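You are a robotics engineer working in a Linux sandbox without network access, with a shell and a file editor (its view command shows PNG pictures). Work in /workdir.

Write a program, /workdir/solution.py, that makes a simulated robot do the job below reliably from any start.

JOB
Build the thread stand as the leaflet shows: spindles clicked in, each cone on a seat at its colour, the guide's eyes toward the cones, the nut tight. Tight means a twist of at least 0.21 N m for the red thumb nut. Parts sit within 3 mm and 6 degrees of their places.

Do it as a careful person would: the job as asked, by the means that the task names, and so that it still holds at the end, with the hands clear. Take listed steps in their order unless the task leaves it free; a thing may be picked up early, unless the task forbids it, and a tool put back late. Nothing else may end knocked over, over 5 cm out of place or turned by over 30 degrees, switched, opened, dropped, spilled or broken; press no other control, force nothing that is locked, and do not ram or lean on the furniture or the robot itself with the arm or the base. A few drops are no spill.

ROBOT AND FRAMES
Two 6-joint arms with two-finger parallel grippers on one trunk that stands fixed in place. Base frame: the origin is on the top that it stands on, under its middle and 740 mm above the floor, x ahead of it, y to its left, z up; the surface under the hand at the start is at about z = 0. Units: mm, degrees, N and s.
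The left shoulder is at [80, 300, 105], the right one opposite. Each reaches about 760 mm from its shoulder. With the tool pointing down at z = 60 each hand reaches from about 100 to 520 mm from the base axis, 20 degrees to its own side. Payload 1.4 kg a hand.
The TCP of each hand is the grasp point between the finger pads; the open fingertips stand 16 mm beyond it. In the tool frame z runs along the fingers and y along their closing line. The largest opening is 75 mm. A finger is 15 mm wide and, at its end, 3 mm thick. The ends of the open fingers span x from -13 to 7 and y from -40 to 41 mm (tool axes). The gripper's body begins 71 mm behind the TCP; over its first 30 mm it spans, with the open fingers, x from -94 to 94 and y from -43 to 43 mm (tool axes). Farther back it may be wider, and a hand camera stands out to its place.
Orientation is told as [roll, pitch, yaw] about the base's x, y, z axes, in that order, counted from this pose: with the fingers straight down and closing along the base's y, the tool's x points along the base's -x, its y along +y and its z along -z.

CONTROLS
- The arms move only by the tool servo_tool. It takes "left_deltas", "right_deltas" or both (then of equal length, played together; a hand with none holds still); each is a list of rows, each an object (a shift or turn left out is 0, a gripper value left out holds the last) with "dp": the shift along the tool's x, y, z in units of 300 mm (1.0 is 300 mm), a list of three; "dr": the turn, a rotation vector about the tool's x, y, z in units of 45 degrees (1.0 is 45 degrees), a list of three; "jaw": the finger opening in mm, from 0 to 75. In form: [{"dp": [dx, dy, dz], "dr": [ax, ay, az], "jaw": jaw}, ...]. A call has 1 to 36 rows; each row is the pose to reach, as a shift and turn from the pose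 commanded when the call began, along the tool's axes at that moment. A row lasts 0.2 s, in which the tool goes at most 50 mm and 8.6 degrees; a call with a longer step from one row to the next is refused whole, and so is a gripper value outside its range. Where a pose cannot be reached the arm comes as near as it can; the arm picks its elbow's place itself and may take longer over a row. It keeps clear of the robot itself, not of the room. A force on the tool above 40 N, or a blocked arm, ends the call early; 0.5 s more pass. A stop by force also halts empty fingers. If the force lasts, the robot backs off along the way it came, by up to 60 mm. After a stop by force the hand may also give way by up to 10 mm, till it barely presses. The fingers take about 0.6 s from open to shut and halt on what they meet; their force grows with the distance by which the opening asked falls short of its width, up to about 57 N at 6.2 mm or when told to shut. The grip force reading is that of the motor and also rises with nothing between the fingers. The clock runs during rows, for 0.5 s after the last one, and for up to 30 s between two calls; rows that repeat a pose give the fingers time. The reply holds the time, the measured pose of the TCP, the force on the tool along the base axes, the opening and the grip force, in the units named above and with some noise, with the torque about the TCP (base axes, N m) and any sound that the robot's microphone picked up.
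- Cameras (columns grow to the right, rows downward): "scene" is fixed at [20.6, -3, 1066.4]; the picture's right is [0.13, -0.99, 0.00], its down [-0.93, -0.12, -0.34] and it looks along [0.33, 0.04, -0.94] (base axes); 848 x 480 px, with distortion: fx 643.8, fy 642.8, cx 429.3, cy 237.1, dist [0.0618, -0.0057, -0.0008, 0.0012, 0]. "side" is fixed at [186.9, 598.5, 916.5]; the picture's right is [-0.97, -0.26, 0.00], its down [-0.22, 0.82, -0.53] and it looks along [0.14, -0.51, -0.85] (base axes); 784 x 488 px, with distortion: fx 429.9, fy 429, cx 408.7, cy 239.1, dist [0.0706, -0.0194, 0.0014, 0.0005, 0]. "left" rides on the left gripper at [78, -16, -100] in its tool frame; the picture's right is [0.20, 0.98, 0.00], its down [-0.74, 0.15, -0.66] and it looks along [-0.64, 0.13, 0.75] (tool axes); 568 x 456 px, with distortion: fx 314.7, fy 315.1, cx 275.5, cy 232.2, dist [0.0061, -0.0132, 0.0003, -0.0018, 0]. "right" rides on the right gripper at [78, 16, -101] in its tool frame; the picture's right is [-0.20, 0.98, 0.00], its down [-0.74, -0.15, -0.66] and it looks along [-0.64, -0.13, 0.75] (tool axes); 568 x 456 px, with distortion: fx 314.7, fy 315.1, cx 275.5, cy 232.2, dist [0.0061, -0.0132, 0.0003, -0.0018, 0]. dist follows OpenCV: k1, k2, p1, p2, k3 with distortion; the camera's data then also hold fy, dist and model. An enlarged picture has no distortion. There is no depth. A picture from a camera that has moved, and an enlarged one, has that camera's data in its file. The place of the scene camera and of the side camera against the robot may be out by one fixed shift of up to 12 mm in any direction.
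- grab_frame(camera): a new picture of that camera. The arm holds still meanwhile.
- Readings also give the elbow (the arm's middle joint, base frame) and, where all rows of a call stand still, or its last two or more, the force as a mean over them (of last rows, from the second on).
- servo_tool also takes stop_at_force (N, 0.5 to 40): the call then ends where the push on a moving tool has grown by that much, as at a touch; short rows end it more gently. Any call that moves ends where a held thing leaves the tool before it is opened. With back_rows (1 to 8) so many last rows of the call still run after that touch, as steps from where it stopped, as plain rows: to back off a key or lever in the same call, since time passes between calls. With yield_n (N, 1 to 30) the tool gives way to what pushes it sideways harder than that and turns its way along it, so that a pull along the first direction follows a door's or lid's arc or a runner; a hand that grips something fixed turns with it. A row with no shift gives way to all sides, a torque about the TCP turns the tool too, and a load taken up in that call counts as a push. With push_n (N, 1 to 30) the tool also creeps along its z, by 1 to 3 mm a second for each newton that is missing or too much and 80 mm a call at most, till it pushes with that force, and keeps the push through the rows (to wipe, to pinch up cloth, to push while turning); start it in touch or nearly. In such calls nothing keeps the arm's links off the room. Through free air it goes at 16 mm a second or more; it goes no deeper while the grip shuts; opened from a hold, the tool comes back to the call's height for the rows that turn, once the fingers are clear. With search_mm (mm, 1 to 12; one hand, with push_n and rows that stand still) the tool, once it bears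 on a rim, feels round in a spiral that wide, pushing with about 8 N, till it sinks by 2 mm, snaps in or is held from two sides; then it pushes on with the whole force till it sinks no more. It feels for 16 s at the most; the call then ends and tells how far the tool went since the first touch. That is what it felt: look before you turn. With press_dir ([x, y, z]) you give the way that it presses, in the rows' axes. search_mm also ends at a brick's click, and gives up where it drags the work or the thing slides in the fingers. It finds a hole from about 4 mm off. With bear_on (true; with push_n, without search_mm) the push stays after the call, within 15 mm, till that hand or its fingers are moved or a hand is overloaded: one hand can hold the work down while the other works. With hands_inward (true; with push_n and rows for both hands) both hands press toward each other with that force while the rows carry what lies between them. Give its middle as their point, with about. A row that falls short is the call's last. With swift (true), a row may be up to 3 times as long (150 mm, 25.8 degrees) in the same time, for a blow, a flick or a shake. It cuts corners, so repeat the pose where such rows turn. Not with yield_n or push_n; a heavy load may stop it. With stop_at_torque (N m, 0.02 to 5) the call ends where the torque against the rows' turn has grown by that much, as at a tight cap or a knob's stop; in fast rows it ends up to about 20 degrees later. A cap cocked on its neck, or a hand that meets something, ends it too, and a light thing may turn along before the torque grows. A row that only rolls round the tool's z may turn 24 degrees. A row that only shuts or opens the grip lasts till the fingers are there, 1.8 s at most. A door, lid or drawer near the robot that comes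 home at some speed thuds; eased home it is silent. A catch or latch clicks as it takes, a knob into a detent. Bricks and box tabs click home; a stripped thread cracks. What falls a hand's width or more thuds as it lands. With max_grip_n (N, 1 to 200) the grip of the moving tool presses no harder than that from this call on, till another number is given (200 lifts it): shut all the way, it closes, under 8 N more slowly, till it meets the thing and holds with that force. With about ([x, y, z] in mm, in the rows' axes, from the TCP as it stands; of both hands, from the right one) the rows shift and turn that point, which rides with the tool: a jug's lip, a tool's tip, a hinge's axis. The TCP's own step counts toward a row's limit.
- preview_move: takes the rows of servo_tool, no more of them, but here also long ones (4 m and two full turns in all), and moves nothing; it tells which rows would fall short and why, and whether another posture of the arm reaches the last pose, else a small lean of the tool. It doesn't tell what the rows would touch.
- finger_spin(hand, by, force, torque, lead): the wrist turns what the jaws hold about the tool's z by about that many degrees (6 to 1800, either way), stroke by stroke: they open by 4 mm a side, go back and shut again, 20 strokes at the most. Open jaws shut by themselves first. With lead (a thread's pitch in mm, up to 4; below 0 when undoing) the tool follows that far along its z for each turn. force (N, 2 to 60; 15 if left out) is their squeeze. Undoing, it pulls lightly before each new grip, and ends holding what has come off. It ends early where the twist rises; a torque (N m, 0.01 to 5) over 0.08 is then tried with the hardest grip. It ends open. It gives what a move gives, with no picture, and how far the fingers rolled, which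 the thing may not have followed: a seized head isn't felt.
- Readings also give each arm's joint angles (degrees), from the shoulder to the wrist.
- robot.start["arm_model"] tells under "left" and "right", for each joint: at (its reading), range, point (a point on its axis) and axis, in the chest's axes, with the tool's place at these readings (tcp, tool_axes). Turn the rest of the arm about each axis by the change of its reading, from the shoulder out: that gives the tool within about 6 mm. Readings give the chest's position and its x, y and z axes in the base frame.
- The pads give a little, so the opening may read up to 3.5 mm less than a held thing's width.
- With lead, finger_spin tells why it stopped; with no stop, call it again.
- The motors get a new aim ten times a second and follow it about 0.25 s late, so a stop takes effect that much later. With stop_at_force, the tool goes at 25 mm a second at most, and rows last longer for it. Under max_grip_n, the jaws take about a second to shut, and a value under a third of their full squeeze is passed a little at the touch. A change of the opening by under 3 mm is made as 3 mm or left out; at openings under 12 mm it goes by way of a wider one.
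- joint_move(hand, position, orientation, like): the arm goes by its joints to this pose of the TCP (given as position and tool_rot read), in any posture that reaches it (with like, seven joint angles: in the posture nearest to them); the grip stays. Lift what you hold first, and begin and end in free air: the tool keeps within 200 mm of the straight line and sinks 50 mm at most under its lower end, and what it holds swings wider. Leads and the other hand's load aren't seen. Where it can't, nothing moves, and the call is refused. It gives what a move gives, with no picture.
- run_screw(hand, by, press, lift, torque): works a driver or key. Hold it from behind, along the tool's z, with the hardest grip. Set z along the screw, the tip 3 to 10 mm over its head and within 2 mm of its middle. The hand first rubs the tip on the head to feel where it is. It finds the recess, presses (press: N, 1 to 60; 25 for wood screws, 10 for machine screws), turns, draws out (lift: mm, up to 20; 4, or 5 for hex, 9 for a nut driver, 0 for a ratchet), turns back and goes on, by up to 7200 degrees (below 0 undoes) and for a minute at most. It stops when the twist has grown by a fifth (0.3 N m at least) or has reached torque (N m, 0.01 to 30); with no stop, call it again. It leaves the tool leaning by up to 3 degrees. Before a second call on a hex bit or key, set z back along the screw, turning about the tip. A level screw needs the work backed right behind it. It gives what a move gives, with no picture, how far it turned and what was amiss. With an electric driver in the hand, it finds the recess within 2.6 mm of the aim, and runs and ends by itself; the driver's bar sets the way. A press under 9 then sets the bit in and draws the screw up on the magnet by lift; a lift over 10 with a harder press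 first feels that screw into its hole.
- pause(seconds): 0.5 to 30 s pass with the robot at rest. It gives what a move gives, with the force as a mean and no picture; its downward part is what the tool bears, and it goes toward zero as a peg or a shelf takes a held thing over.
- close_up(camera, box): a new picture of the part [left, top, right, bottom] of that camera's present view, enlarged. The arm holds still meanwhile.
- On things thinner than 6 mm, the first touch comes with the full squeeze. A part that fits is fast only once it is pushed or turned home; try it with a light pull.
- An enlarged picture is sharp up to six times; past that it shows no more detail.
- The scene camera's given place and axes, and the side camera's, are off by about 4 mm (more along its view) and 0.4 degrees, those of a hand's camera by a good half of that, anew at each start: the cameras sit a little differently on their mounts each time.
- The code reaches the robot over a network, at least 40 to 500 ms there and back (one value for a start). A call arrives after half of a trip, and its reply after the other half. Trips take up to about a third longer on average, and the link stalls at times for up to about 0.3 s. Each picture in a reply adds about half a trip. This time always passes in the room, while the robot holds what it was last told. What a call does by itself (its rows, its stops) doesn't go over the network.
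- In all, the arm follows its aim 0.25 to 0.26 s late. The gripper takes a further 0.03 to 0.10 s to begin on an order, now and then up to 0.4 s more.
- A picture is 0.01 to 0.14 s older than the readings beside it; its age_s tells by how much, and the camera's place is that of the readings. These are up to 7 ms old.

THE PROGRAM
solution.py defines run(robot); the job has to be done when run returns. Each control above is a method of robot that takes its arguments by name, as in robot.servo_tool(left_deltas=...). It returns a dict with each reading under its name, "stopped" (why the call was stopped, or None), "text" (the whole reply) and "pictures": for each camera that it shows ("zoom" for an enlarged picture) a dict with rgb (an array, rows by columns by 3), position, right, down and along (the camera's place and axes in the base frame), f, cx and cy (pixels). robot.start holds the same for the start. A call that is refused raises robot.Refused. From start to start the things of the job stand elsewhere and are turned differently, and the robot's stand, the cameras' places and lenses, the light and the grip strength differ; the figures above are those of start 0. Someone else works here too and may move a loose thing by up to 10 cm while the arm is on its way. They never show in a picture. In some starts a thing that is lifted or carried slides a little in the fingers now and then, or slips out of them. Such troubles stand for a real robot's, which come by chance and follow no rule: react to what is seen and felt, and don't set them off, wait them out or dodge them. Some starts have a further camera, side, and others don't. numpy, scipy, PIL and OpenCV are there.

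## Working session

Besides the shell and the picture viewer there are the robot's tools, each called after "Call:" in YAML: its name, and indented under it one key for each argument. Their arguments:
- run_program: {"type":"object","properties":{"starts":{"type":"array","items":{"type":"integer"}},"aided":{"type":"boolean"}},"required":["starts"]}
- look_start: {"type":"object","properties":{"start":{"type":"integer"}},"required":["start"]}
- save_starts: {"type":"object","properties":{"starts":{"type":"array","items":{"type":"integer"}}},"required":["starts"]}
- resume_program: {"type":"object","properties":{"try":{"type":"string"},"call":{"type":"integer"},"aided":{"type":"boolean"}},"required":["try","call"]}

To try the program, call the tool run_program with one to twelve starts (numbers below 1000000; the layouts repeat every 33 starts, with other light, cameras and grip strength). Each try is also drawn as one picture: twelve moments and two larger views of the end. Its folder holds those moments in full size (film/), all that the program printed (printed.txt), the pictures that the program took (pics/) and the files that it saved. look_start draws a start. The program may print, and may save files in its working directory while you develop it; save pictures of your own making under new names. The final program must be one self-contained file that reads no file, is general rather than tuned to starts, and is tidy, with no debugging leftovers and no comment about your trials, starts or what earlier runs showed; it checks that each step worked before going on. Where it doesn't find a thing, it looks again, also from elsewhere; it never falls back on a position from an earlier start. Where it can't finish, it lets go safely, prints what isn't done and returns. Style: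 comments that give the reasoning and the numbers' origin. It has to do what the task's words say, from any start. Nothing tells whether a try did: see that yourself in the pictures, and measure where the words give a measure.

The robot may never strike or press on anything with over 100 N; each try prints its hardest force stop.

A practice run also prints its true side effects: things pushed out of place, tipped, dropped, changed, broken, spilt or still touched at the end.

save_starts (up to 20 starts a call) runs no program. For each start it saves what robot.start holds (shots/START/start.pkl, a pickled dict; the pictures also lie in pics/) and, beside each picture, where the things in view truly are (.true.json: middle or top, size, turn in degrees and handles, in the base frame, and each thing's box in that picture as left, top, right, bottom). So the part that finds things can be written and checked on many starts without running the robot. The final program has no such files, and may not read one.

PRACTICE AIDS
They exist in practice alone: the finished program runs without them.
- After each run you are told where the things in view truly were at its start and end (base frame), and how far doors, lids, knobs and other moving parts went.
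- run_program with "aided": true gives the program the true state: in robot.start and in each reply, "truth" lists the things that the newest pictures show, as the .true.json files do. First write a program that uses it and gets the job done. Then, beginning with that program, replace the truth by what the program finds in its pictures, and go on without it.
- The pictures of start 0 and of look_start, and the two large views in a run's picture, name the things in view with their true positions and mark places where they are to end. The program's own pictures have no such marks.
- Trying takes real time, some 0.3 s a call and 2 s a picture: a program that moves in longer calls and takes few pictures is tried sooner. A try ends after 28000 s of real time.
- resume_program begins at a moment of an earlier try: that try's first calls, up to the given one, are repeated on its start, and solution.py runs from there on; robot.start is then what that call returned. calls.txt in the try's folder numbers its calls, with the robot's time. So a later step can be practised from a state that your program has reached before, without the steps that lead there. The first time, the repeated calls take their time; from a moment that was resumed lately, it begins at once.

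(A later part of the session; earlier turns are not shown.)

```bash
cd /workdir; cat src/70_handling.py src/80_fitting.py
```

```text
# ----------------------------------------------------------------------------------------------
# Handling. The hand comes and goes along its own axis, which keeps the part in its camera's view,
# and it lifts and lowers straight up and down.
# ----------------------------------------------------------------------------------------------
def free_length(arm, T, way, longest):
    """How far, up to longest mm, the tool can go from T along a direction."""
    lengths = np.arange(0, longest + 1, 5)
    poses = np.array([shift(way * length) @ T for length in lengths])
    blocked = np.flatnonzero(joint_room(arm.joints_for(poses)) < 2)
    return lengths[max(blocked[0] - 1, 0)] if len(blocked) else lengths[-1]


def clear_of(part, T):
    """How far back along its axis the tool must be for even shut fingers to clear the part."""
    backs = np.arange(10, 130, 5)
    hands = Thing("hand", hand_shape(0), np.array([T @ shift(0, 0, -back) for back in backs]))
    return backs[np.argmax(clearance([hands], [part]) > 8)]


def loose_in_hand(part, tool):
    """Between flat pads a part can slide and swing, but hardly leave their plane."""
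    lever = np.eye(6)
    lever[3:, :3] = np.cross(np.eye(3), part.T[:3, 3] - tool[:3, 3]).T
    return lever @ spread(tool, (0.7, 2, 1), (2, 0.8, 2)) @ lever.T


def landmark(cell, target, *without):
    """A target as a fit may move it, and the other things. The mast has play in its socket. The
    base lies flat, and the spindles that have clicked in are one with it."""
    if target.shape is MAST:
        return target.at(target.T, spread(target.T, (1, 1, 1.5), (2, 2, 1))), cell.standing(target, *without)
    fast = [thing for thing in cell.standing(*without) if thing.shape is SPINDLE and thing.site]
    shape = Assembly([(BASE, KEYED[0]), *((SPINDLE, thing.site.pose) for thing in fast)])
    return (Thing(target.name, shape, target.T, spread(target.T, (0.3, 0.3, 0.5), (2.5, 2.5, 1.5))),
            cell.standing(target, *fast, *without))


def seek_in_hand(views, arm, part, reach, others):
    """The part may have slid between the pads, by up to so many mm and degrees."""
    step = min(200 / part.size(), 2)
    ticks = np.arange(-(reach // step), reach // step + 1) * step
    sweep(views, part, inv(arm.in_hand) @ turn(1, ticks * DEG) @ arm.in_hand, reach, 1 + (reach > 15), others,
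          arm.tcp()[:3, [0, 2]].T)


def inspect(cell, arm, part, reach):
    """Measures a part that the hand is about to take, with that hand's camera."""
    view = cell.view(arm, part.middle(), min(0.8 * part.size(), 200) + 2 * reach + 20)
    seen, others, giver = part.at(part.T), cell.standing(part), cell.other(arm)
    if giver.held is part:
        seek_in_hand([view], giver, seen, reach, others)
        sweep([view], seen, KEYED, 4, 1, others, across_sight(view, part.middle()))
        seen.cov = loose_in_hand(seen, giver.tcp()) + spread(seen.T, [0.3] * 3, [2] * 3)
    else:
        home_in([view], seen, reach, others)
        # Its height is free by 1.5 mm, to take up what the arm's model misses here.
        seen.cov = spread(np.eye(4), (0.4, 0.4, 3), (5, 5, 1.5))
    fit([view], [seen], 2.5, others, {seen: seen.T if giver.held is part else part.T})
    note("inspect", [view], [seen], twist_between(part.T, seen.T))
    if seen.support < MATCH or seen.seen < 25:
        if giver.held is part and reach < 25:
            return inspect(cell, arm, part, 25)
        raise Lost(part, "is not where it was")
    part.T = seen.T
    if giver.held is part:
        giver.in_hand = inv(giver.tcp()) @ part.T


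def take_hold(cell, arm, part, grip):
    """Comes up to the part, looking as it comes, and shuts the fingers on it."""
    G = grip.roll @ grip.pose
    T = part.T @ G
    near = clear_of(part, T)
    far = free_length(arm, T, -T[:3, 2], near + 40)
    cell.travel(arm, arm.joints_for(T @ shift(0, 0, -far)), grip.width + GAPE)
    inspect(cell, arm, part, 12)
    if far > near + 10:
        arm.glide(part.T @ G @ shift(0, 0, -near))
        inspect(cell, arm, part, 4)
    T = part.T @ G
    arm.glide(T, 12)
    arm.settle(T, 1.0)
    note("at grip", twist_between(T, arm.tcp()))
    arm.jaws(0, 6, max_grip_n=KINDS[part.shape].force)
    note("shut", arm.gape(), arm.reading("gripper_force"), twist_between(T, arm.tcp()))
    # The pads give, so the opening may read 3.5 mm under the part's width.
    if not grip.width - 5 < arm.gape() < grip.width + 3:
        arm.jaws(grip.width + GAPE)
        arm.glide(T @ shift(0, 0, -far))
        raise Lost(part, "was missed by the fingers")
    # Shutting squares the part between the pads, so only a miss within their plane remains.
    miss = twist_between(np.eye(4), inv(arm.tcp()) @ T) * (0, 1, 0, 1, 0, 1)
    arm.held, arm.in_hand, arm.hold = part, nudged(np.eye(4), miss) @ inv(grip.pose), arm.gape()
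    part.home = part.T if cell.other(arm).held is not part else part.home


def lift(cell, arm, least):
    """Straight up by so many mm, or more till the held part is free of what it stood in."""
    heights = np.arange(least, 130, 5)
    poses = np.array([shift(UP * height) @ arm.held.T for height in heights])
    height = heights[np.argmax(clearance([arm.held.at(poses)], cell.standing()) > 8)]
    arm.glide(shift(UP * free_length(arm, arm.tcp(), UP, height)) @ arm.tcp(), 12)
    note("lifted", arm.gape(), arm.reading("contact_force"))


def draw_back(arm, part):
    T = arm.tcp()
    arm.glide(T @ shift(0, 0, -free_length(arm, T, -T[:3, 2], clear_of(part, T) + 15)), 15)


def let_go(cell, arm):
    """Takes the strain out of the arm, so that it does not spring, then opens and draws back."""
    part = arm.held
    arm.ramp([arm.q])
    arm.jaws(arm.gape() + GAPE)
    arm.held = None
    draw_back(arm, part)


def hand_over(cell, part, move):
    """The other arm brings the part to the meeting, and this move's arm takes it there."""
    giver = cell.other(move.arm)
    cell.travel(giver, giver.joints_for(move.meeting @ inv(giver.in_hand)))
    take_hold(cell, move.arm, part, move.grip)
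    let_go(cell, giver)
    cell.park(giver)


def take_up(cell, part, moves):
    """Follows a plan till the part is in its last grip. Returns the arm that has it."""
    if moves[0].arm.held is not part:
        cell.park(cell.other(moves[0].arm))
        take_hold(cell, moves[0].arm, part, moves[0].grip)
        lift(cell, moves[0].arm, 50)
    for move in moves[1:]:
        cell.park(move.arm)
        hand_over(cell, part, move)
    return moves[-1].arm


def watch(cell, arm, goal, depth):
    """Brings the other arm's camera to see the held part enter its goal, from the side of this
    arm's camera. It leaves this arm room to go down and to draw back."""
    watcher, point, down = cell.other(arm), goal[:3, 3] + UP * depth, goal @ inv(arm.in_hand)
    ahead = arm.joints_for(np.array([down @ shift(0, 0, -back) for back in (0, 35, 70)]))
    sight = (arm.tcp() @ arm.lens_mount())[:3, 3] - point
    postures = cell.outlooks(watcher, point, (200, 520), (12, 50))
    across = (watcher.frames(postures)[-1] @ watcher.lens_mount())[:, :3, 3] - point
    alike = np.abs(unit(across[:, :2]) @ unit(sight[:2]))
    costs = 4 * alike ** 2 + np.linalg.norm(across, axis=1) / 100
    points = point + np.array(list(itertools.product((-12, 12), (-12, 12), (2, 25))))
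    blockers = [*cell.standing(), *arm.body()]
    with cell.avoiding([part for q in ahead[joint_room(ahead) > 0] for part in arm.body(q, 60)[:6]]):
        return [watcher] if cell.go_and_look(watcher, postures, points, blockers, costs, 1.0) else []


def sight_work(cell, eyes, target, point, width, search):
    """Measures the held part and its target in the same pictures. Their distance from each other
    is then exact, whatever the arms' models miss. Returns the target as the first eye has it."""
    arm, (seen, others) = eyes[0], landmark(cell, target)
    part, tool = arm.held.at(arm.held.T), arm.tcp()
    views = [cell.view(eye, point, width) for eye in eyes]
    seek_in_hand(views, arm, part, search, [seen, *others])
    part.cov = loose_in_hand(part, tool)
    for view in views[1:]:
        # The two arms' models differ by a mm or two, so the second camera is set by what both see.
        view.camera.cov = spread(view.camera.T, [0.15] * 3, [1.5] * 3)
    priors = {t: t.T for t in (part, seen, *(view.camera for view in views))}
    align(views, [part, seen], point, 5, others)
    fit(views, [part, seen], 1.8, others, priors)
    note("work", views, [part, seen], twist_between(tool @ arm.in_hand, part.T), twist_between(target.T, seen.T))
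    if min(part.support, seen.support) < 0.6 and search < 25:
        return sight_work(cell, eyes, target, point, 260, 25)
    if seen.support < MATCH:
        raise Lost(cell.things[0], "is not where it was")
    if part.support < MATCH:
        raise Trouble(f"the {part.name} does not show clearly in the fingers")
    arm.held.T, arm.in_hand = part.T, inv(tool) @ part.T
    return seen


# ----------------------------------------------------------------------------------------------
# Fitting. A site is a part's final pose in its target's frame, and how deep it goes in.
# ----------------------------------------------------------------------------------------------
Site = collections.namedtuple("Site", "target pose depth")


def tool_for(arm, goal, height):
    """The tool's pose that has the held part so high over its goal."""
    return shift(UP * height) @ goal @ inv(arm.in_hand)


def offset(arm, goal):
    return arm.held.T[:3, 3] - goal[:3, 3]


def push(arm, goal, force, height=None):
    """Presses on the held part's foot with a force (N) while it stands upright over its goal."""
    height = offset(arm, goal)[2] if height is None else height
    arm.ramp([arm.bear(tool_for(arm, goal, height), goal[:3, 3] + UP * height, force)])


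def line_up(cell, eyes, site, rim, widths, within):
    """Brings the part to hang 4 mm over a rim, looking once for each width of picture. Returns its
    goal as the carrying arm has it."""
    arm = eyes[0]
    for look, width in enumerate(widths):
        mouth = apply(site.target.T @ site.pose, UP * rim)
        seen = sight_work(cell, eyes, site.target, (mouth + arm.held.middle()) / 2 if look == 0 else mouth + 12 * UP,
                          width, 10 if look == 0 else 3)
        goal = seen.T @ site.pose
        T = tool_for(arm, goal, rim + 4)
        if look == 0:
            arm.glide(T, 10)
        arm.settle(T, within, arm.in_hand[:3, 3])
        note("lined up", twist_between(T @ arm.in_hand, arm.held.T))
    return goal


def enter(arm, goal, rim, deep, wiggle, pushes):
    """Lowers the part some mm past a rim, and tells whether it went in. If it lands on the rim, it
    is pushed lightly, turning some degrees to and fro, and more and more toward the middle."""
    arm.glide(tool_for(arm, goal, rim - deep), 3)
    for step in range(pushes + 1):
        off = offset(arm, goal)
        note("enter", off - UP * rim, arm.reading("contact_force"))
        # The wrist is so soft that a part skids far once it slides.
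        if off[2] < rim - deep / 2 or step == pushes or np.linalg.norm(off[:2]) > 9:
            return off[2] < rim - deep / 2
        push(arm, goal @ turn(2, wiggle * DEG * (-1) ** step),
             -(2.5 + 0.5 * step) * (UP + 0.1 * step * unit(off * (1, 1, 0))), off[2] - 1)


def thread_in(cell, eyes, site, rim, deep, wiggle=0.0, widths=(150, 90), within=0.5):
    """Takes the part past a rim; where it misses, it is lifted and lined up anew. Returns its goal."""
    for pushes in (3, 3, 6, 8):
        goal = line_up(cell, eyes, site, rim, widths, within)
        if enter(eyes[0], goal, rim, deep, wiggle, pushes):
            return goal
        eyes[0].glide(shift(11 * UP) @ eyes[0].tcp(), 6)
    raise Trouble(f"the {eyes[0].held.name} does not go in")


def lower(arm, goal):
    """Slides the part down to its goal, 20 mm at a time, and presses it there lightly."""
    while offset(arm, goal)[2] > 4:
        before = offset(arm, goal)[2]
        arm.glide(tool_for(arm, goal, max(before - 20, 0)), 7)
        note("lower", offset(arm, goal), arm.reading("contact_force"))
        if offset(arm, goal)[2] > before - 2:
            break
    push(arm, goal, -4 * UP)
    note("down", twist_between(goal, arm.held.T), arm.reading("contact_force"))


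def click_home(arm, goal):
    """Pushes harder step by step till the click is heard; push fits take up to 25 N."""
    clicks = arm.cell.clicks
    with contextlib.suppress(Stopped):
        for force in range(10, 38, 4):
            if arm.cell.clicks == clicks:
                push(arm, goal, -force * UP, 1)
                note("press", force, twist_between(goal, arm.held.T), arm.reading("contact_force"))
    push(arm, goal, -2 * UP, 0)


def measure(cell, arm, part, site):
    """By how many mm a part that has been let go sits too high, as this arm's camera sees it."""
    target, others = landmark(cell, site.target, part)
    goal = target.T @ site.pose
    view = cell.view(arm, apply(goal, UP * min(part.shape.high[2] / 2, 40)), 260 if site.target.shape is BASE else 110)
    seen = part.at(goal)
    align([view], [target], goal[:3, 3], 5, [*others, seen])
    fit([view], [target], 2, [*others, seen])
    goal = target.T @ site.pose
    seen.T = shift(UP * (site.depth / 2 - 1)) @ goal
    turns = turn(2, np.arange(-10, 11) * DEG) if part.shape is BAR else KEYED
    sweep([view], seen, turns, site.depth / 2 + 1, 0.5, [*others, target], [UP])
    # What it sits in or on lets it stray sideways by a mm or two only.
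    seen.cov, upright = spread(seen.T, (1.5, 1.5, 3 if part.shape in (MAST, BAR) else 0.01), (1, 1, 3)), seen.T
    sweep([view], seen, KEYED, 3, 0.5, [*others, target])
    fit([view], [seen], 2, [*others, target], {seen: upright})
    note("measure", [view], [seen, target], twist_between(goal, seen.T))
    if seen.support < MATCH:
        raise Lost(cell.things[0] if target.support < MATCH and target.seen else part, "is not in its place")
    return seen.T[2, 3] - goal[2, 3]


def rise_for(part, site):
    """How high over its site the part comes in."""
    return site.depth + (8 if part.shape is NUT else 15)


def install(cell, arm, site):
    """Puts the held part into its site, lets go of it and checks that it sits there."""
    part, clicks = arm.held, cell.clicks
    spun = site._replace(pose=site.pose @ best_spin(cell, arm, site.target.T @ site.pose, rise_for(part, site)))
    goal = site.target.T @ spun.pose
    cell.travel(arm, arm.joints_for(tool_for(arm, goal, rise_for(part, site))))
    # Cones and seats have 3 mm to spare over a spindle's point. The rest need a second camera,
    # and so does a hand so tilted that its own camera misses the base.
    close = part.shape not in (SEAT, CONE)
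    blind = lean_of(arm.tcp() @ TOOL_DOWN) > 42 * DEG
    eyes = [arm] + (watch(cell, arm, goal, site.depth) if close or blind else [])
    if part.shape is NUT:
        # The nut slides 9 mm down the stud before the thread takes it.
        goal = thread_in(cell, eyes, spun, site.depth, 9, 10)
        for angle in (10, -10):
            push(arm, goal @ turn(2, angle * DEG), -4 * UP, 6)
    elif close:
        goal = thread_in(cell, eyes, spun, site.depth, 5, 1.5)
        if part.shape is BAR:
            # Past the stud comes the square tenon, and meanwhile the mast may have tipped in its play.
            arm.glide(tool_for(arm, goal, 19), 5)
            goal = thread_in(cell, eyes, spun, 12, 6, 2, (110, 90))
        (click_home if part.shape is SPINDLE else lower)(arm, goal)
    else:
        lower(arm, thread_in(cell, eyes, spun, site.depth, 10, 0, (260,), 1))
    let_go(cell, arm)
    part.T = site.target.T @ site.pose
    if part.shape is not NUT:
        too_high = measure(cell, arm, part, site)
        part.T = shift(too_high * UP) @ part.T
        if too_high > 3:
            raise Trouble(f"the {part.name} sits {too_high:.0f} mm too high")
    if part.shape is SPINDLE and cell.clicks == clicks:
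        raise Trouble("the spindle has not clicked in")
    part.site = site
    cell.park(cell.other(arm))


def set_down(cell, arm, goal):
    """Stands the held part on the table."""
    part = arm.held
    goal = goal @ best_spin(cell, arm, goal, 25)
    cell.travel(arm, arm.joints_for(tool_for(arm, goal, 25)))
    lower(arm, goal)
    let_go(cell, arm)
    part.T = level(*part.T[:2, 3], 0, yaw_of(part.T))
```

```bash
cd /workdir; cat src/55_finding.py src/60_calibrate.py
```

```text
# ----------------------------------------------------------------------------------------------
# Finding. Colour tells roughly where a thing may be, and its edges then confirm and place it.
# ----------------------------------------------------------------------------------------------
# A tint is a colour's logarithm: green, red over green and blue over green, each less the table's
# in the same camera. That takes out the light's and the camera's cast.
TINTS = {"table": (0, 0, 0), "shade": (-0.6, 0.02, 0), "white": (0.52, 0.23, 0.07), "grey": (-0.08, 0.18, 0.14),
         "black": (-0.8, 0.19, 0.08), "wood": (-0.12, 0.42, -0.2), "red": (-0.7, 1.25, 0),
         "teal": (0.1, -0.25, 0.04), "pink": (-0.2, 0.59, 0.15), "purple": (-0.84, 0.53, 0.73),
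         "yellow": (-0.07, 0.33, -0.8)}
THREADS = ("teal", "pink", "purple", "yellow", "black")
LAYERS = (2, 10, 18, 28, 50, 80, 140, 220)
GRID = 4.0


def logs(rgb):
    r, g, b = np.moveaxis(np.log(np.maximum(rgb, 0) + 4), -1, 0)
    return np.stack([g, r - g, b - g], -1)


def table_colours(views):
    """For each camera, the middle colour of the work area, most of which is bare table."""
    points = np.array([(x, y, 0.0) for x in range(150, 520, 12) for y in range(-500, 500, 12)])
    samples = collections.defaultdict(list)
    for view in views:
        samples[view.camera.name].append(logs(view.sample(view.project(points)[None])[0])[view.sees(points)])
    return {name: np.median(np.vstack(rows), 0) for name, rows in samples.items()}


def tint_gaps(colours, names=TINTS):
    """How unlike each of the named tints the colours are. Brightness counts less, as shading moves it."""
    return np.linalg.norm((colours[..., None, :] - [TINTS[name] for name in names]) * (0.3, 1, 1), axis=-1)


def tint_picture(view, table):
    """The number of the nearest tint for each pixel."""
    colours = logs(view.image) - table
    bare = np.abs(colours[..., 1:]).max(-1) < 0.05
    if bare.mean() > 0.05:
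        colours[..., 0] -= np.median(colours[bare, 0])
    return tint_gaps(colours).argmin(-1).astype(np.uint8)


def yaws(step, span=360):
    return turn(2, np.arange(0, span, step) * DEG)


def look_over(cell, low, high, times):
    """Takes pictures from above till each point of an area that a hand can reach is in so many."""
    points = np.array([(x, y, 10.0) for x in np.arange(low[0], high[0], 25) for y in np.arange(low[1], high[1], 25)])
    reaches = np.array([np.linalg.norm(points - arm.foot[:3, 3], axis=1) for arm in cell.arms])
    lacking = times * ((reaches.min(0) > 80) & (reaches.min(0) < 640) & (np.linalg.norm(points, axis=1) > 110))
    views = []
    for arm, reach in zip(cell.arms, reaches):
        mine = (reach <= reaches.min(0)) | bool(cell.other(arm).held)
        if not (lacking * mine).any():
            continue
        postures = np.vstack([cell.outlooks(arm, target, (300, 560), (50, 88), count=1000)
                              for target in cell.random.choice(points[lacking * mine > 0], 40)])
        postures = np.array(list(itertools.islice(cell.free(arm, cell.random.permutation(postures)), 300)))
        covers = np.array([cell.sight(arm, q, points, cell.standing(), 680) for q in postures])
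        while len(postures):
            gains = covers @ (np.maximum(lacking, 0) * mine)
            k = np.argmax(gains / (2 + np.abs(postures - arm.q).max(1)))
            if gains[k] < 4 + 0.008 * len(points):
                break
            rows = cell.route(arm, postures[k], tries=6)
            if rows is not None:
                arm.follow(rows)
                views.append(cell.view(arm))
                views[-1].blockers += [each.held.at(each.held.T) for each in cell.arms if each.held]
                lacking = lacking - covers[k]
            covers[k] = False
        cell.park(arm)
    cell.tables = table_colours(views) | cell.tables
    return views


class Survey:
    """For points in layers over an area, the share of the pictures that show each tint there.
    Inside a thing, all of them show its tint."""

    def __init__(self, views, tables, low, high):
        self.views = views
        self.points = np.stack(np.meshgrid(LAYERS, *(np.arange(a, b, GRID) for a, b in zip(low, high)),
                                           indexing="ij"), -1)[..., [1, 2, 0]]
        counts = np.zeros((len(TINTS), *self.points.shape[:3]), np.float32)
        coarse = self.points[:, ::3, ::3]
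        for view in views:
            seen = view.sees(coarse.reshape(-1, 3)).reshape(coarse.shape[:3]).repeat(3, 1).repeat(3, 2)
            cells = np.nonzero(seen[:, 1:counts.shape[2], 1:counts.shape[3]])
            u, v = np.clip(view.project(self.points[cells]) + 0.5, 0, view.lens.size - 1).astype(int).T
            counts[(tint_picture(view, tables[view.camera.name])[v, u], *cells)] += 1
        self.shares = dict(zip(TINTS, counts / (counts.sum(0) + 0.3)))

    def places(self, shape, tints, poses, known):
        """Scores and poses, best first, at which the shape is filled with its tint and its foot is
        not ringed by it. The poses tell how it may lie; they are shifted all over the area."""
        share = sum(self.shares[tint] for tint in tints.split())
        for thing in known:
            near = np.linalg.norm(self.points - thing.middle(), axis=-1) < thing.size() / 2 + 6
            near[near] = thing.shape.gap(apply(inv(thing.T), self.points[near])) < 4
            share[near] = 0
        half = int(np.linalg.norm(shape.corners, axis=1).max() / GRID) + 6
        plane = np.moveaxis(np.mgrid[-half:half + 1, -half:half + 1, :1] * GRID, 0, -1)[:, :, 0]
        scores = np.zeros((len(poses), *share.shape[1:]), np.float32)
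        for score, T in zip(scores, poses):
            gaps = np.array([shape.gap(apply(inv(T), plane + UP * z)) for z in LAYERS])
            inside = gaps <= 0
            around = (gaps > 8) & (gaps < 20) & (inside.any((1, 2)).cumsum() == 1)[:, None, None]
            for layer, kernel in zip(share, inside / inside.sum() - around / around.sum()):
                if kernel.any():
                    score += cv2.filter2D(layer, -1, kernel.astype(np.float32), borderType=cv2.BORDER_CONSTANT)
        best, which = scores.max(0), scores.argmax(0)
        peaks = np.argwhere((best == cv2.dilate(best, np.ones((half // 2 + 1,) * 2, np.uint8))) & (best > 0.15))
        return sorted(((best[i, j], shift(*self.points[0, i, j, :2], 0) @ poses[which[i, j]]) for i, j in peaks),
                      key=lambda place: -place[0])

    def confirm(self, thing, known, reaches):
        """Fits a thing that lies about right to the edges. Returns the share of them that it found."""
        views = [view for view in self.views if len(view.outline(thing, known)[0]) > 20]
        for reach in reaches:
            home_in(views, thing, reach, known)
        thing.cov = lying(thing)
        for _ in range(2):
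            fit(views, [thing], 4, known)
        lay_on_table(thing)
        return sweep(views, thing.at(thing.T), KEYED, 1, 2, known)

    def find(self, name, shape, tint, poses, known, variants=KEYED):
        """The best match for a thing, or None. Variants are turns that its colour cannot tell apart."""
        best, merit = None, 0
        for colour, T in self.places(shape, tint, poses, known)[:5]:
            for variant in variants if colour + 1.5 > merit else ():
                thing = Thing(name, shape, T @ variant)
                # The leaflet's white merges with the wall's, so its colour places it poorly.
                edges = self.confirm(thing, known, (60, 20) if shape is LEAFLET else (8 + thing.size() / 30,))
                note("candidate", [thing], float(colour), float(edges))
                if edges > MATCH and thing.seen > 20 and colour + 2 * edges > merit:
                    best = thing
                    merit = best.merit = colour + 2 * edges
        return best


def lying(thing):
    """How a thing may differ from where it was found. Only the bar may lie off the table top."""
    cov = spread(np.eye(4), (0.01, 0.01, 3), (6, 6, 0.2))
    if thing.shape is BAR:
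        cov += spread(thing.T, (1, 4, 4), (0, 0, 0)) + spread(np.eye(4), (0, 0, 0), (0, 0, 7))
    return cov


def lay_on_table(thing):
    thing.T = shift(-UP * min(apply(thing.T, thing.shape.corners)[:, 2].min(), 0)) @ thing.T


TABLE, WORK_AREA = ((40, -720), (800, 720)), ((110, -680), (640, 680))
END_FOR_END = turn(2, [0, np.pi])


def bar_rolls(*degrees):
    return [shift(5.8 * UP) @ flip @ turn(0, roll * DEG) @ shift(-5.8 * UP) for roll in degrees for flip in END_FOR_END]


def find_rack(survey, known):
    """The rack with the five spindles and the mast, which stand in it 42 mm apart. They tell it
    from the bar's wooden rest. Bright steel mirrors the table, so only its edges show."""
    known, best, merit = list(known), [], 0.3
    for _ in range(2):
        rack = survey.find("rack", RACK, "wood", yaws(4, 180), known)
        if not rack:
            break
        known.append(rack)
        for T in rack.T @ END_FOR_END:
            load = [Thing("mast", MAST, T @ shift(105, 0, 7)),
                    *(Thing("spindle", SPINDLE, T @ shift(x, 0, 9)) for x in range(-105, 64, 42))]
            # The mast shows by what rises above the spindles.
            low = Thing("spindles", Shape([box((90, 120), (-15, 15), (0, 110))]), T)
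            score = np.average([sweep(survey.views, part.at(part.T), KEYED, 3, 1.5, known + [low] * (part is load[0]))
                                for part in load], weights=(3, 1, 1, 1, 1, 1))
            note("rack end", float(score))
            if score > merit:
                best, merit = [rack, *load], score
    return best


def first_look(cell):
    """The base, to calibrate on, and the rack, whose mast is the one tall part. They are sought in
    one picture at a time, as the cameras' places do not agree yet."""
    fixed = [cell.view(name) for name in cell.fixed]
    cell.tables = table_colours(fixed)
    base, load = None, []
    for views in (lambda: fixed, lambda: look_over(cell, *WORK_AREA, 2)):
        for view in views():
            survey = Survey([view], cell.tables, *TABLE)
            if not base or base.support < 0.7 or base.seen < 150:
                base = survey.find("base", BASE, "white", yaws(4, 180), [], END_FOR_END)
            load = load or find_rack(survey, [])
            if load and base and base.support >= 0.7 and base.seen >= 150:
                return base, load[0]
    raise Trouble("the base and the rack are not to be seen")


def find_all(cell, views):
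    """All that the pictures show, the base first. Large things come first, as they hide others."""
    survey, known = Survey(views, cell.tables, *TABLE), cell.things[:1]

    def seek(name, shape, tint, poses, variants=KEYED):
        known.extend(filter(None, [survey.find(name, shape, tint, poses, known, variants)]))

    seek("leaflet", LEAFLET, "white", turn(2, np.arange(-130, -49, 4) * DEG))
    known += find_rack(survey, known)
    seek("bar", BAR, "black", shift(7 * UP) @ yaws(3, 180), bar_rolls(0, -90))
    seek("rest", REST, "wood", yaws(4, 180))
    for tint in THREADS:
        seek(f"{tint} cone", CONE, tint, KEYED)
    for _ in HOLES:
        seek("seat", SEAT, "grey", KEYED)
    seek("nut", NUT, "red", KEYED)
    # What stands on the table sets the cameras right, and these then give the bar's height.
    loose = [thing for thing in known[1:] if thing.cov is not None]
    for view in views:
        view.camera.cov = spread(view.camera.T, [0.3] * 3, [2.5] * 3)
    for thing in loose:
        thing.cov = lying(thing)
    fit(views, [known[0].at(known[0].T), *loose], 4, [thing for thing in known[1:] if thing not in loose])
    for thing in loose:
        lay_on_table(thing)
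    return known


def read_marks(cell, views):
    """The thread colour that belongs at each hole, from the marks on the base's front edge."""
    base, gaps = cell.things[0], []
    for x, _ in HOLES:
        points = apply(base.T, [(x + along, -55.5, PLATE_TOP) for along in (-8, 0, 8)])
        colours = [logs(view.sample(view.project(points)[None])[0]) - cell.tables[view.camera.name]
                   for view in views if view.sees(points, cell.things[1:]).all()]
        if not colours:
            return None
        gaps.append(tint_gaps(np.median(np.vstack(colours), 0), THREADS))
    note("marks", np.array(gaps).round(2).tolist())
    return [THREADS[k] for k in linear_sum_assignment(gaps)[1]]


# ----------------------------------------------------------------------------------------------
# Calibration. Each arm looks at the stand's base from several postures. The base's edges tell
# where the camera truly was, and the arm's model is fitted to that.
# ----------------------------------------------------------------------------------------------
def rise_from_start(cell):
    """Straight up, tipping outward as the wrist needs it, and then to the parking places."""
    for arm in cell.arms:
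        arm.take_up_command()
        arm.glide(shift(arm.tcp()[:3, 3] + 160 * UP) @ tool_turn(arm.q[0], 35 * DEG), 35)
        cell.park(arm)


def sight_base(cell, arm, base, doubt):
    """One picture's measure of the base, which may appear up to doubt mm off its place."""
    view = cell.view(arm)
    seen = base.at(base.T)
    if doubt > 4:
        sweep([view], seen, turn(2, np.arange(-6, 6.1, 1.5) * DEG * doubt / 50), doubt, doubt / 10)
    for reach in (max(doubt / 6, 4), 3):
        seen.cov = spread(seen.T, (4, 4, 3), (10, 10, 15))
        fit([view], [seen], reach, cell.things[1:])
    note("base sighting", arm.name, [view], [seen], twist_between(base.T, seen.T))
    if seen.support < 0.6 or seen.seen < 120:
        return None
    # The model itself is good to about 0.08 degrees and 0.35 mm.
    cov = seen.posterior + spread(seen.T, [0.08] * 3, [0.35] * 3)
    return arm.q, arm.way, inv(view.camera.T) @ seen.T, np.linalg.cholesky(inv(cov)).T


def fit_model(sightings, base, guess):
    """Fits the errors of the arms, and the base's place on the table. Returns the misfits."""
    arms = [arm for arm in sightings if sightings[arm]]
    data = {arm: [np.array(column) for column in zip(*sightings[arm])] for arm in arms}

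    def unpack(x):
        T = nudged(guess, np.array([0, 0, DEG * x[2], 10 * x[0], 10 * x[1], 0]))
        return T, ERRORS[:, 0] + ERRORS[:, 1] * x[3:].reshape(len(arms), -1)

    def misfit(x):
        T, errors = unpack(x)
        parts = []
        for arm, e in zip(arms, errors):
            q, way, seen, weight = data[arm]
            twists = twist_between(T, arm.frames(q, way, e)[-1] @ arm.lens_mount(e) @ seen)
            parts.append(np.einsum("nij,nj->ni", weight, twists).ravel())
        return np.concatenate([*parts, x])

    start = np.concatenate([np.zeros(3), *((arm.errors - ERRORS[:, 0]) / ERRORS[:, 1] for arm in arms)])
    result = least_squares(misfit, start, loss="soft_l1", f_scale=3, max_nfev=25)
    base.T, errors = unpack(result.x)
    for arm, e in zip(arms, errors):
        arm.errors = e
    return np.linalg.norm(result.fun[:-len(start)].reshape(-1, 6), axis=1)


def calibrate(cell, base, sightings, guess, count, distance, elevation):
    """Takes count more sightings with each arm, from postures unlike those so far."""
    marks = BASE.creases[::8, :3]
    for arm in cell.arms:
        postures = cell.outlooks(arm, base.middle(), distance, elevation, count=40000)[:800]
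        visited, wanted = [entry[0] for entry in sightings[arm]], len(sightings[arm]) + count
        for _ in range(2 * count):
            novelty = np.min([np.linalg.norm(postures - q, axis=1) for q in visited or [arm.q]], 0)
            if len(sightings[arm]) == wanted or not cell.go_and_look(
                    arm, postures, apply(base.T, marks), cell.things[1:], -3 * novelty * bool(visited), 0.7):
                break
            visited.append(arm.q)
            sighting = sight_base(cell, arm, base, (50, 40, 30, 20, 12)[min(len(sightings[arm]), 4)])
            if sighting:
                sightings[arm].append(sighting)
                note("model", arm.name, arm.q / DEG, fit_model(sightings, base, guess)[-1])
        if len(sightings[arm]) < wanted - 2:
            raise Trouble(f"the {arm.name} camera does not show the base clearly")
        cell.park(arm)
```

```bash
cd /workdir; cat src/65_planning.py
```

```text
# ----------------------------------------------------------------------------------------------
# Planning. A grip is the tool's pose in the part's frame, and a stance is an arm with a grip at
# one place. Costs weigh strain, closeness and risk: about 2 is easy.
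# ----------------------------------------------------------------------------------------------
Kind = collections.namedtuple("Kind", "grips turns force")
Move = collections.namedtuple("Move", "arm grip meeting")
Plan = collections.namedtuple("Plan", "cost moves")
NO_PLAN = Plan(np.inf, [])
GAPE = 17  # the fingers open this much wider than the part
AWKWARD = 9  # above this cost it is worth changing the grip on the way


class Grip:
    """A grip's cost, pose and width. roll is how the part will move as the fingers shut, and
    fallen tells a grip that is meant for a part that has fallen over."""

    def __init__(self, cost, pose, width, roll=KEYED[0], fallen=False):
        self.cost, self.pose, self.width, self.roll, self.fallen = cost, pose, width, roll, fallen

    def turned(self, spin):
        return Grip(self.cost, spin @ self.pose, self.width, self.roll)


def upright_grip(height, tilt, pad=0.0):
    """The part's axis passes between the pads at this height, pad mm beyond the TCP."""
    return shift(0, 0, height) @ tool_turn(0, tilt * DEG) @ shift(0, 0, -pad)


def tip_grip(tilt, height=0.0):
    """For low parts: the fingertips' lowest corner stays at least 2 mm above the underside."""
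    return upright_grip(max(height, 2 + 6 * np.cos(tilt * DEG) + 6.5 * abs(np.sin(tilt * DEG))), tilt, 9)


def resting(shape, tilt):
    """The shape's pose on the table when it is tipped by so many degrees about its y axis."""
    T = turn(1, tilt * DEG)
    return shift(-UP * apply(T, shape.corners)[:, 2].min()) @ T


# How each part can come to rest on the table, as tilts that follow from its outline.
RESTS = {BASE: (0,), SEAT: (0, 122), NUT: (0, 180, 90), CONE: (0, 94.2), SPINDLE: (92.8,), MAST: (90,), BAR: (0,)}


def fallen_grips(shape, heights, width):
    """Grips from above, at heights along the axis of a part that has fallen over."""
    rests = [resting(shape, tilt) for tilt in RESTS[shape] if tilt]
    return [Grip(1 + abs(t - 10) / 25, inv(rest) @ shift(x, 0, 0) @ flip @ tip_grip(t, z), width, fallen=True)
            for rest in rests for x, _, z in apply(rest, np.outer(heights, UP))
            for t in (10, 30, -15, -32) for flip in END_FOR_END]


def bar_grips(places, sides, width, depth, leans=(0,)):
    """At places between the eyes, from the sides at these angles. At the end of its reach a hand
    may lean across the bar; shutting then rolls the bar up onto an edge."""
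    grips = []
    for t, x, side, flip, lean in itertools.product((10, 25, -15, 35, 41), places, sides, END_FOR_END, leans):
        frame = shift(x, 0, 5.8) @ turn(0, side * DEG)
        roll = shift(UP * (width + GAPE) / 2 * abs(np.sin(lean * DEG))) @ turn(0, lean * DEG)
        grips.append(Grip(abs(t - 10) / 30 + abs(x) / 60 + abs(lean) / 5,
                          frame @ flip @ shift(0, 0, -depth / 2) @ tip_grip(t), width, frame @ roll @ inv(frame)))
    return grips


# The wrist cannot point the tool straight down above z = 180, so tall work needs a tilt. At 10
# degrees the wrist lies over the TCP, which suits a hard push; at 45 the camera would meet the bar.
# A low grip on a spindle leaves its top to the other hand. The mast is taken as low as the
# gripper's body allows, so that the camera sees its foot. Cones and seats are hollow, so they get
# a light grip.
KINDS = {
    SPINDLE: Kind([Grip(abs(t - 10) / 15, upright_grip(78, t), 10) for t in (10, 20, 0, 30, 40, 50, 60)]
                  + [Grip(5, upright_grip(38, t), 10) for t in (35, 50, 65)]
                  + fallen_grips(SPINDLE, (35, 65), 10), ROUND, 60),
    SEAT: Kind([Grip(abs(t - 10) / 25, upright_grip(20, t, 6), 25) for t in (10, 20, 0, 30, 40, -15, -30, 55, -42)]
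               + fallen_grips(SEAT, (2,), 54), ROUND, 25),
    CONE: Kind([Grip(abs(t - 25) / 30, upright_grip(72, t, 4), 40) for t in (25, 15, 35, 45, 0, 55, -15, -30)]
               + fallen_grips(CONE, (30,), 45) + fallen_grips(CONE, (66,), 41), ROUND, 18),
    MAST: Kind([Grip(abs(t - 20) / 20, upright_grip(max(MAST_TOP - 67 / np.cos(t * DEG), 100), t, 5), 14)
                for t in (20, 10, 30, 40, 0, 50, 60)] + fallen_grips(MAST, (55, 105), 14), SQUARE, 60),
    BAR: Kind(bar_grips((-20, 20), (0, 180), 20, 12, (0, -10, 10, -15, 15))
              + bar_grips((-108, -34, 34, 108), (90, -90), 12, 20), KEYED, 60),
    NUT: Kind([Grip(abs(t - 20) / 40, shift(0, 0, 2) @ tip_grip(t), 30) for t in (26, 32, 38, 43, 10, -15)]
              + fallen_grips(NUT, (10,), 30), ROUND, 40),
}


def strain(q, least=3):
    """A straight wrist is the most exact, and postures near a limit leave no room to correct."""
    slack = joint_room(q).min(-1)
    return np.where(slack > least, ((q[..., 4] / 0.7) ** 2 + (q[..., 5] / 1.8) ** 2).mean(-1)
                    + np.maximum(10 - slack, 0) / 7, np.inf)


def stance(cell, arm, width, tools, rise, around, press=0):
    """Of several tool poses, the one that is best to come to, to press down from with so many N,
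    and to rise from by so many mm: its cost and its index."""
    q = arm.joints_for(np.stack([tools @ shift(0, 0, -40), tools @ shift(0, 0, -20), tools,
                                 shift(UP * rise / 2) @ tools, shift(UP * rise) @ tools], 1))
    lowest = apply(tools, hand_shape(width + GAPE).corners)[..., 2].min(1)
    # A grip that has been made is a little off the planned one, so it gets some grace.
    costs = np.where(lowest > 0.5, strain(q, 1 if arm.held else 3), np.inf) + cell.random.uniform(0, cell.whim, len(tools))
    best = (np.inf, None)
    for k in np.argsort(costs):
        if costs[k] >= best[0]:
            break
        gaps = [*cell.room(arm, q[k, :3], width + GAPE, around), *cell.room(arm, q[k, 3:], width, around)]
        if press:
            gaps += list(arm.own_room(arm.bear(tools[k], tools[k, :3, 3], -press * UP)[None], width))
        cost = costs[k] + (max(15 - min(gaps), 0) / 6) ** 2
        if min(gaps) > 2.5 - cell.whim and cost < best[0]:
            best = (cost, k)
    return best


def stances(cell, part, T, rise, around, choices=None, taking=False):
    """For each arm and grip that can have the part at T: the cost, and how the grip is turned
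    about the part's axis. Choices are pairs of an arm and a grip."""
    kind, found = KINDS[part.shape], {}
    if choices is None:
        fallen = lean_of(T) > 45 * DEG and part.shape is not BAR
        choices = itertools.product(cell.arms, [grip for grip in kind.grips if grip.fallen == fallen])
    for arm, grip in choices:
        tools = T @ kind.turns @ (grip.roll @ grip.pose if taking else grip.pose)
        cost, k = stance(cell, arm, grip.width, tools, rise, around, 30 * (part.shape is SPINDLE and not taking))
        if cost < np.inf:
            found[arm, grip] = (cost + grip.cost / 2, kind.turns[k])
    return found


def present_grip(arm):
    """The grip as it truly is. It costs more with each attempt that has failed."""
    return Grip(4 * arm.cell.whim, inv(arm.in_hand), round(arm.hold) + 1)


def outset(cell, part, around):
    """The stances from which the part's way can begin."""
    for arm in cell.arms:
        if arm.held is part:
            return {(arm, present_grip(arm)): (0, KEYED[0])}
    return stances(cell, part, part.T, 30, around, taking=True)


@functools.lru_cache(None)
def hand_gaps(shape, giver, give, take):
    """For each turn of the second grip about the part's axis, the gap between the two hands as
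    one comes and the other goes."""
    def hand(arm, grip, tools):
        return [Thing("hand", hand_shape(grip.width + GAPE * gaping), tools) for gaping in (0, 1)] + [
            Thing("camera", CAMERA_CASE, tools @ arm.mount)]

    taker, turns = giver.cell.other(giver), KINDS[shape].turns
    return np.min([clearance(hand(taker, take, turns @ take.pose @ shift(0, 0, -coming)),
                             hand(giver, give, give.pose @ shift(0, 0, -going)))
                   for coming, going in ((0, 0), (30, 0), (0, 30))], 0)


def in_both_hands(cell, part, arms, grips, apart):
    """Poses in the air at which both arms reach the part, the easiest first, each with its cost,
    the second grip's turn and the arms' postures as they draw back. Such poses are rare, so the
    best tenth of a random lot is scattered anew, twice."""
    count, low, high = 3000, (200, -220, 200), (500, 220, 420)
    spins = cell.random.choice(np.flatnonzero(apart > 4), count)
    poses = np.tile(np.eye(4), (count, 1, 1))
    poses[:, :3, :3] = Rotation.from_quat(cell.random.normal(size=(count, 4))).as_matrix()
    poses[:, :3, 3] = cell.random.uniform(low, high, (count, 3))
    for scatter in (0.3, 0.2, 0):
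        tools = [poses @ grips[0].pose, poses @ KINDS[part.shape].turns[spins] @ grips[1].pose]
        ways = np.array([arm.joints_for(np.stack([T @ shift(0, 0, -back) for back in (0, 40, 80)], 1))
                         for arm, T in zip(arms, tools)])
        costs = strain(ways, -90 if scatter else 3).sum(0) + np.maximum(20 - apart[spins], 0) / 4
        for T in tools:
            # The part's weight tends to swing it round between the pads.
            levers = apply(poses, [(part.shape.low + part.shape.high) / 2])[:, 0] - T[:, :3, 3]
            costs += (np.einsum("ni,ni->n", np.cross(levers, UP), T[:, :3, 1]) / 60) ** 2
        if scatter:
            keep = np.argsort(costs)[:count // 10].repeat(10)
            poses, spins = poses[keep], spins[keep]
            poses[:, :3, :3] = Rotation.from_rotvec(cell.random.normal(0, scatter, (count, 3))).as_matrix() @ poses[:, :3, :3]
            poses[:, :3, 3] = np.clip(cell.random.normal(poses[:, :3, 3], 160 * scatter), low, high)
    return [(costs[k], poses[k], spins[k], ways[:, k]) for k in np.argsort(costs)[:np.isfinite(costs).sum()]]


@functools.lru_cache(None)
def meeting(part, giver, give, take):
    """Where in the air an arm can pass the part to the other: the cost, the part's pose, and the
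    turn of the second grip about the part's axis."""
    cell = giver.cell
    arms, grips, around = (giver, cell.other(giver)), (give, take), cell.standing(part)
    apart = hand_gaps(part.shape, giver, give, take)
    for cost, T, spin, ways in in_both_hands(cell, part, arms, grips, apart)[:120:3]:
        bodies = [arm.body(way[0], grip.width + GAPE) for arm, way, grip in zip(arms, ways, grips)]
        gaps = [*clearance([part.at(T[None])], around + cell.fixtures + bodies[0][3:] + bodies[1][3:]) - 15]
        needed = min(apart[spin] - 2, 15)
        for arm, way, grip, body in zip(arms, ways, grips, bodies[::-1]):
            # Neither arm may cut off the other's way to its parking place.
            for postures, things in ((way, around), (np.linspace(way[2], arm.parked(), 10), [part.at(T)])):
                if min(gaps) > needed:
                    gaps += list(cell.room(arm, postures, grip.width + GAPE, things + body))
        if min(gaps) > needed:
            return cost, T, KINDS[part.shape].turns[spin]
    return np.inf, None, None


def chains(cell, part, starts, ends):
    """Lists of arms and grips, with their least costs, that lead from a stance at a start to one
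    at an end. If no one grip does that well, the part changes hands once or twice."""
    def cheapest(options):
        ranked = sorted(options, key=lambda option: options[option][0])
        return [option for arm in cell.arms for option in [each for each in ranked if each[0] is arm][:24]]

    found = [(starts[option][0] + ends[option][0], [option]) for option in starts if option in ends]
    if all(cost > AWKWARD for cost, _ in found):
        for first, last in itertools.product(cheapest(starts), cheapest(ends)):
            cost = starts[first][0] + ends[last][0] + 3
            if first[0] is last[0]:
                found += [(cost + 3 + grip.cost, [first, (cell.other(first[0]), grip), last])
                          for grip in KINDS[part.shape].grips if grip.cost < 1.3]
            else:
                found.append((cost, [first, last]))
    return sorted(found, key=lambda entry: entry[0])


def best_plan(cell, part, starts, ends, longest=3):
    """The cheapest plan with so many grips at the most."""
    best, searches = NO_PLAN, 0
    for cost, chain in chains(cell, part, starts, ends):
        if cost >= best.cost or searches > 200:
            break
        passes = [(giver, give, take) for (giver, give), (_, take) in zip(chain, chain[1:])]
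        if len(chain) > longest or not all(hand_gaps(part.shape, *each).max() > 4 for each in passes):
            continue
        spin = starts[chain[0]][1]
        moves = [Move(chain[0][0], chain[0][1].turned(spin), None)]
        for giver, give, take in passes:
            more, T, further = meeting(part, giver, give, take)
            cost, searches = cost + more / 2, searches + 1
            if cost >= best.cost:
                break
            moves.append(Move(cell.other(giver), take.turned(spin @ further), T @ inv(spin)))
            spin = spin @ further
        else:
            best = Plan(cost, moves)
    return best


def plan(cell, part, goal, rise, around=None, longest=3):
    """The best way to take the part to a goal pose that is entered from rise mm above."""
    around = cell.standing(part) if around is None else around
    starts = outset(cell, part, around)
    best = best_plan(cell, part, starts, stances(cell, part, goal, rise, around, starts), 1)
    if best.cost > AWKWARD and longest > 1:
        ends = stances(cell, part, goal, rise, around) | stances(cell, part, goal, rise, around, starts)
        best = best_plan(cell, part, starts, ends, longest)
    return best


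def free_spots(cell, part, around):
    """Poses on the table with room round them, those within easy reach first."""
    spots = np.array([(x, y, 0.0) for x in range(150, 520, 30) for y in range(-540, 541, 30)])
    around = [*around, *cell.fixtures[1:], *(link for arm in cell.arms for link in arm.body()[-2:])]
    gaps = np.min([thing.shape.gap(apply(inv(thing.T), spots + 10 * UP)) for thing in around], 0)
    reaches = np.array([np.linalg.norm(spots - arm.foot[:3, 3], axis=1) for arm in cell.arms])
    costs = (np.abs(reaches - 330).min(0) + np.abs(reaches - 330).mean(0)) / 100 - np.minimum(gaps, 120) / 40
    chosen = []
    for spot in spots[np.argsort(costs)]:
        if all(np.linalg.norm(spot - other) > 55 for other in chosen):
            poses = shift(spot) @ (yaws(45) if part.shape is BAR else KEYED)
            poses = poses[clearance([part.at(poses)], around) > 25]
            chosen += [spot] * bool(len(poses))
            yield from poses


def plan_relay(cell, part, goal, rise, later=None):
    """A way to a spot on the table from which one grip takes the part on to its goal, once things
    stand as they will later. Returns the cost of both, the plan for the first and the spot."""
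    around = cell.standing(part)
    later = around if later is None else later
    starts, ends = outset(cell, part, around), stances(cell, part, goal, rise, later)
    best = (np.inf, NO_PLAN, None)
    if starts and ends and 0 in RESTS[part.shape]:
        for tried, T in enumerate(itertools.islice(free_spots(cell, part, around + later), 120)):
            onward = best_plan(cell, part, stances(cell, part, T, 30, later, ends, True), ends, 1).cost
            if onward < best[0]:
                there = stances(cell, part, T, 30, around) | stances(cell, part, T, 30, around, starts)
                first = best_plan(cell, part, starts, there, 2)
                if first.cost + onward < best[0]:
                    best = (first.cost + onward, first, T)
            if tried >= 8 and best[0] < np.inf:
                break
    return best


def best_spin(cell, arm, goal, rise):
    """A round or square part may arrive spun about its own axis, as suits the arm best. The grip
    is a little off the planned one, so it gets 3 mm of grace."""
    part = arm.held
    for _, spin in stances(cell, part, shift(3 * UP) @ goal, rise - 3, cell.standing(), [(arm, present_grip(arm))]).values():
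        return spin
    raise Trouble(f"the {arm.name} hand cannot bring the {part.name} there")
```

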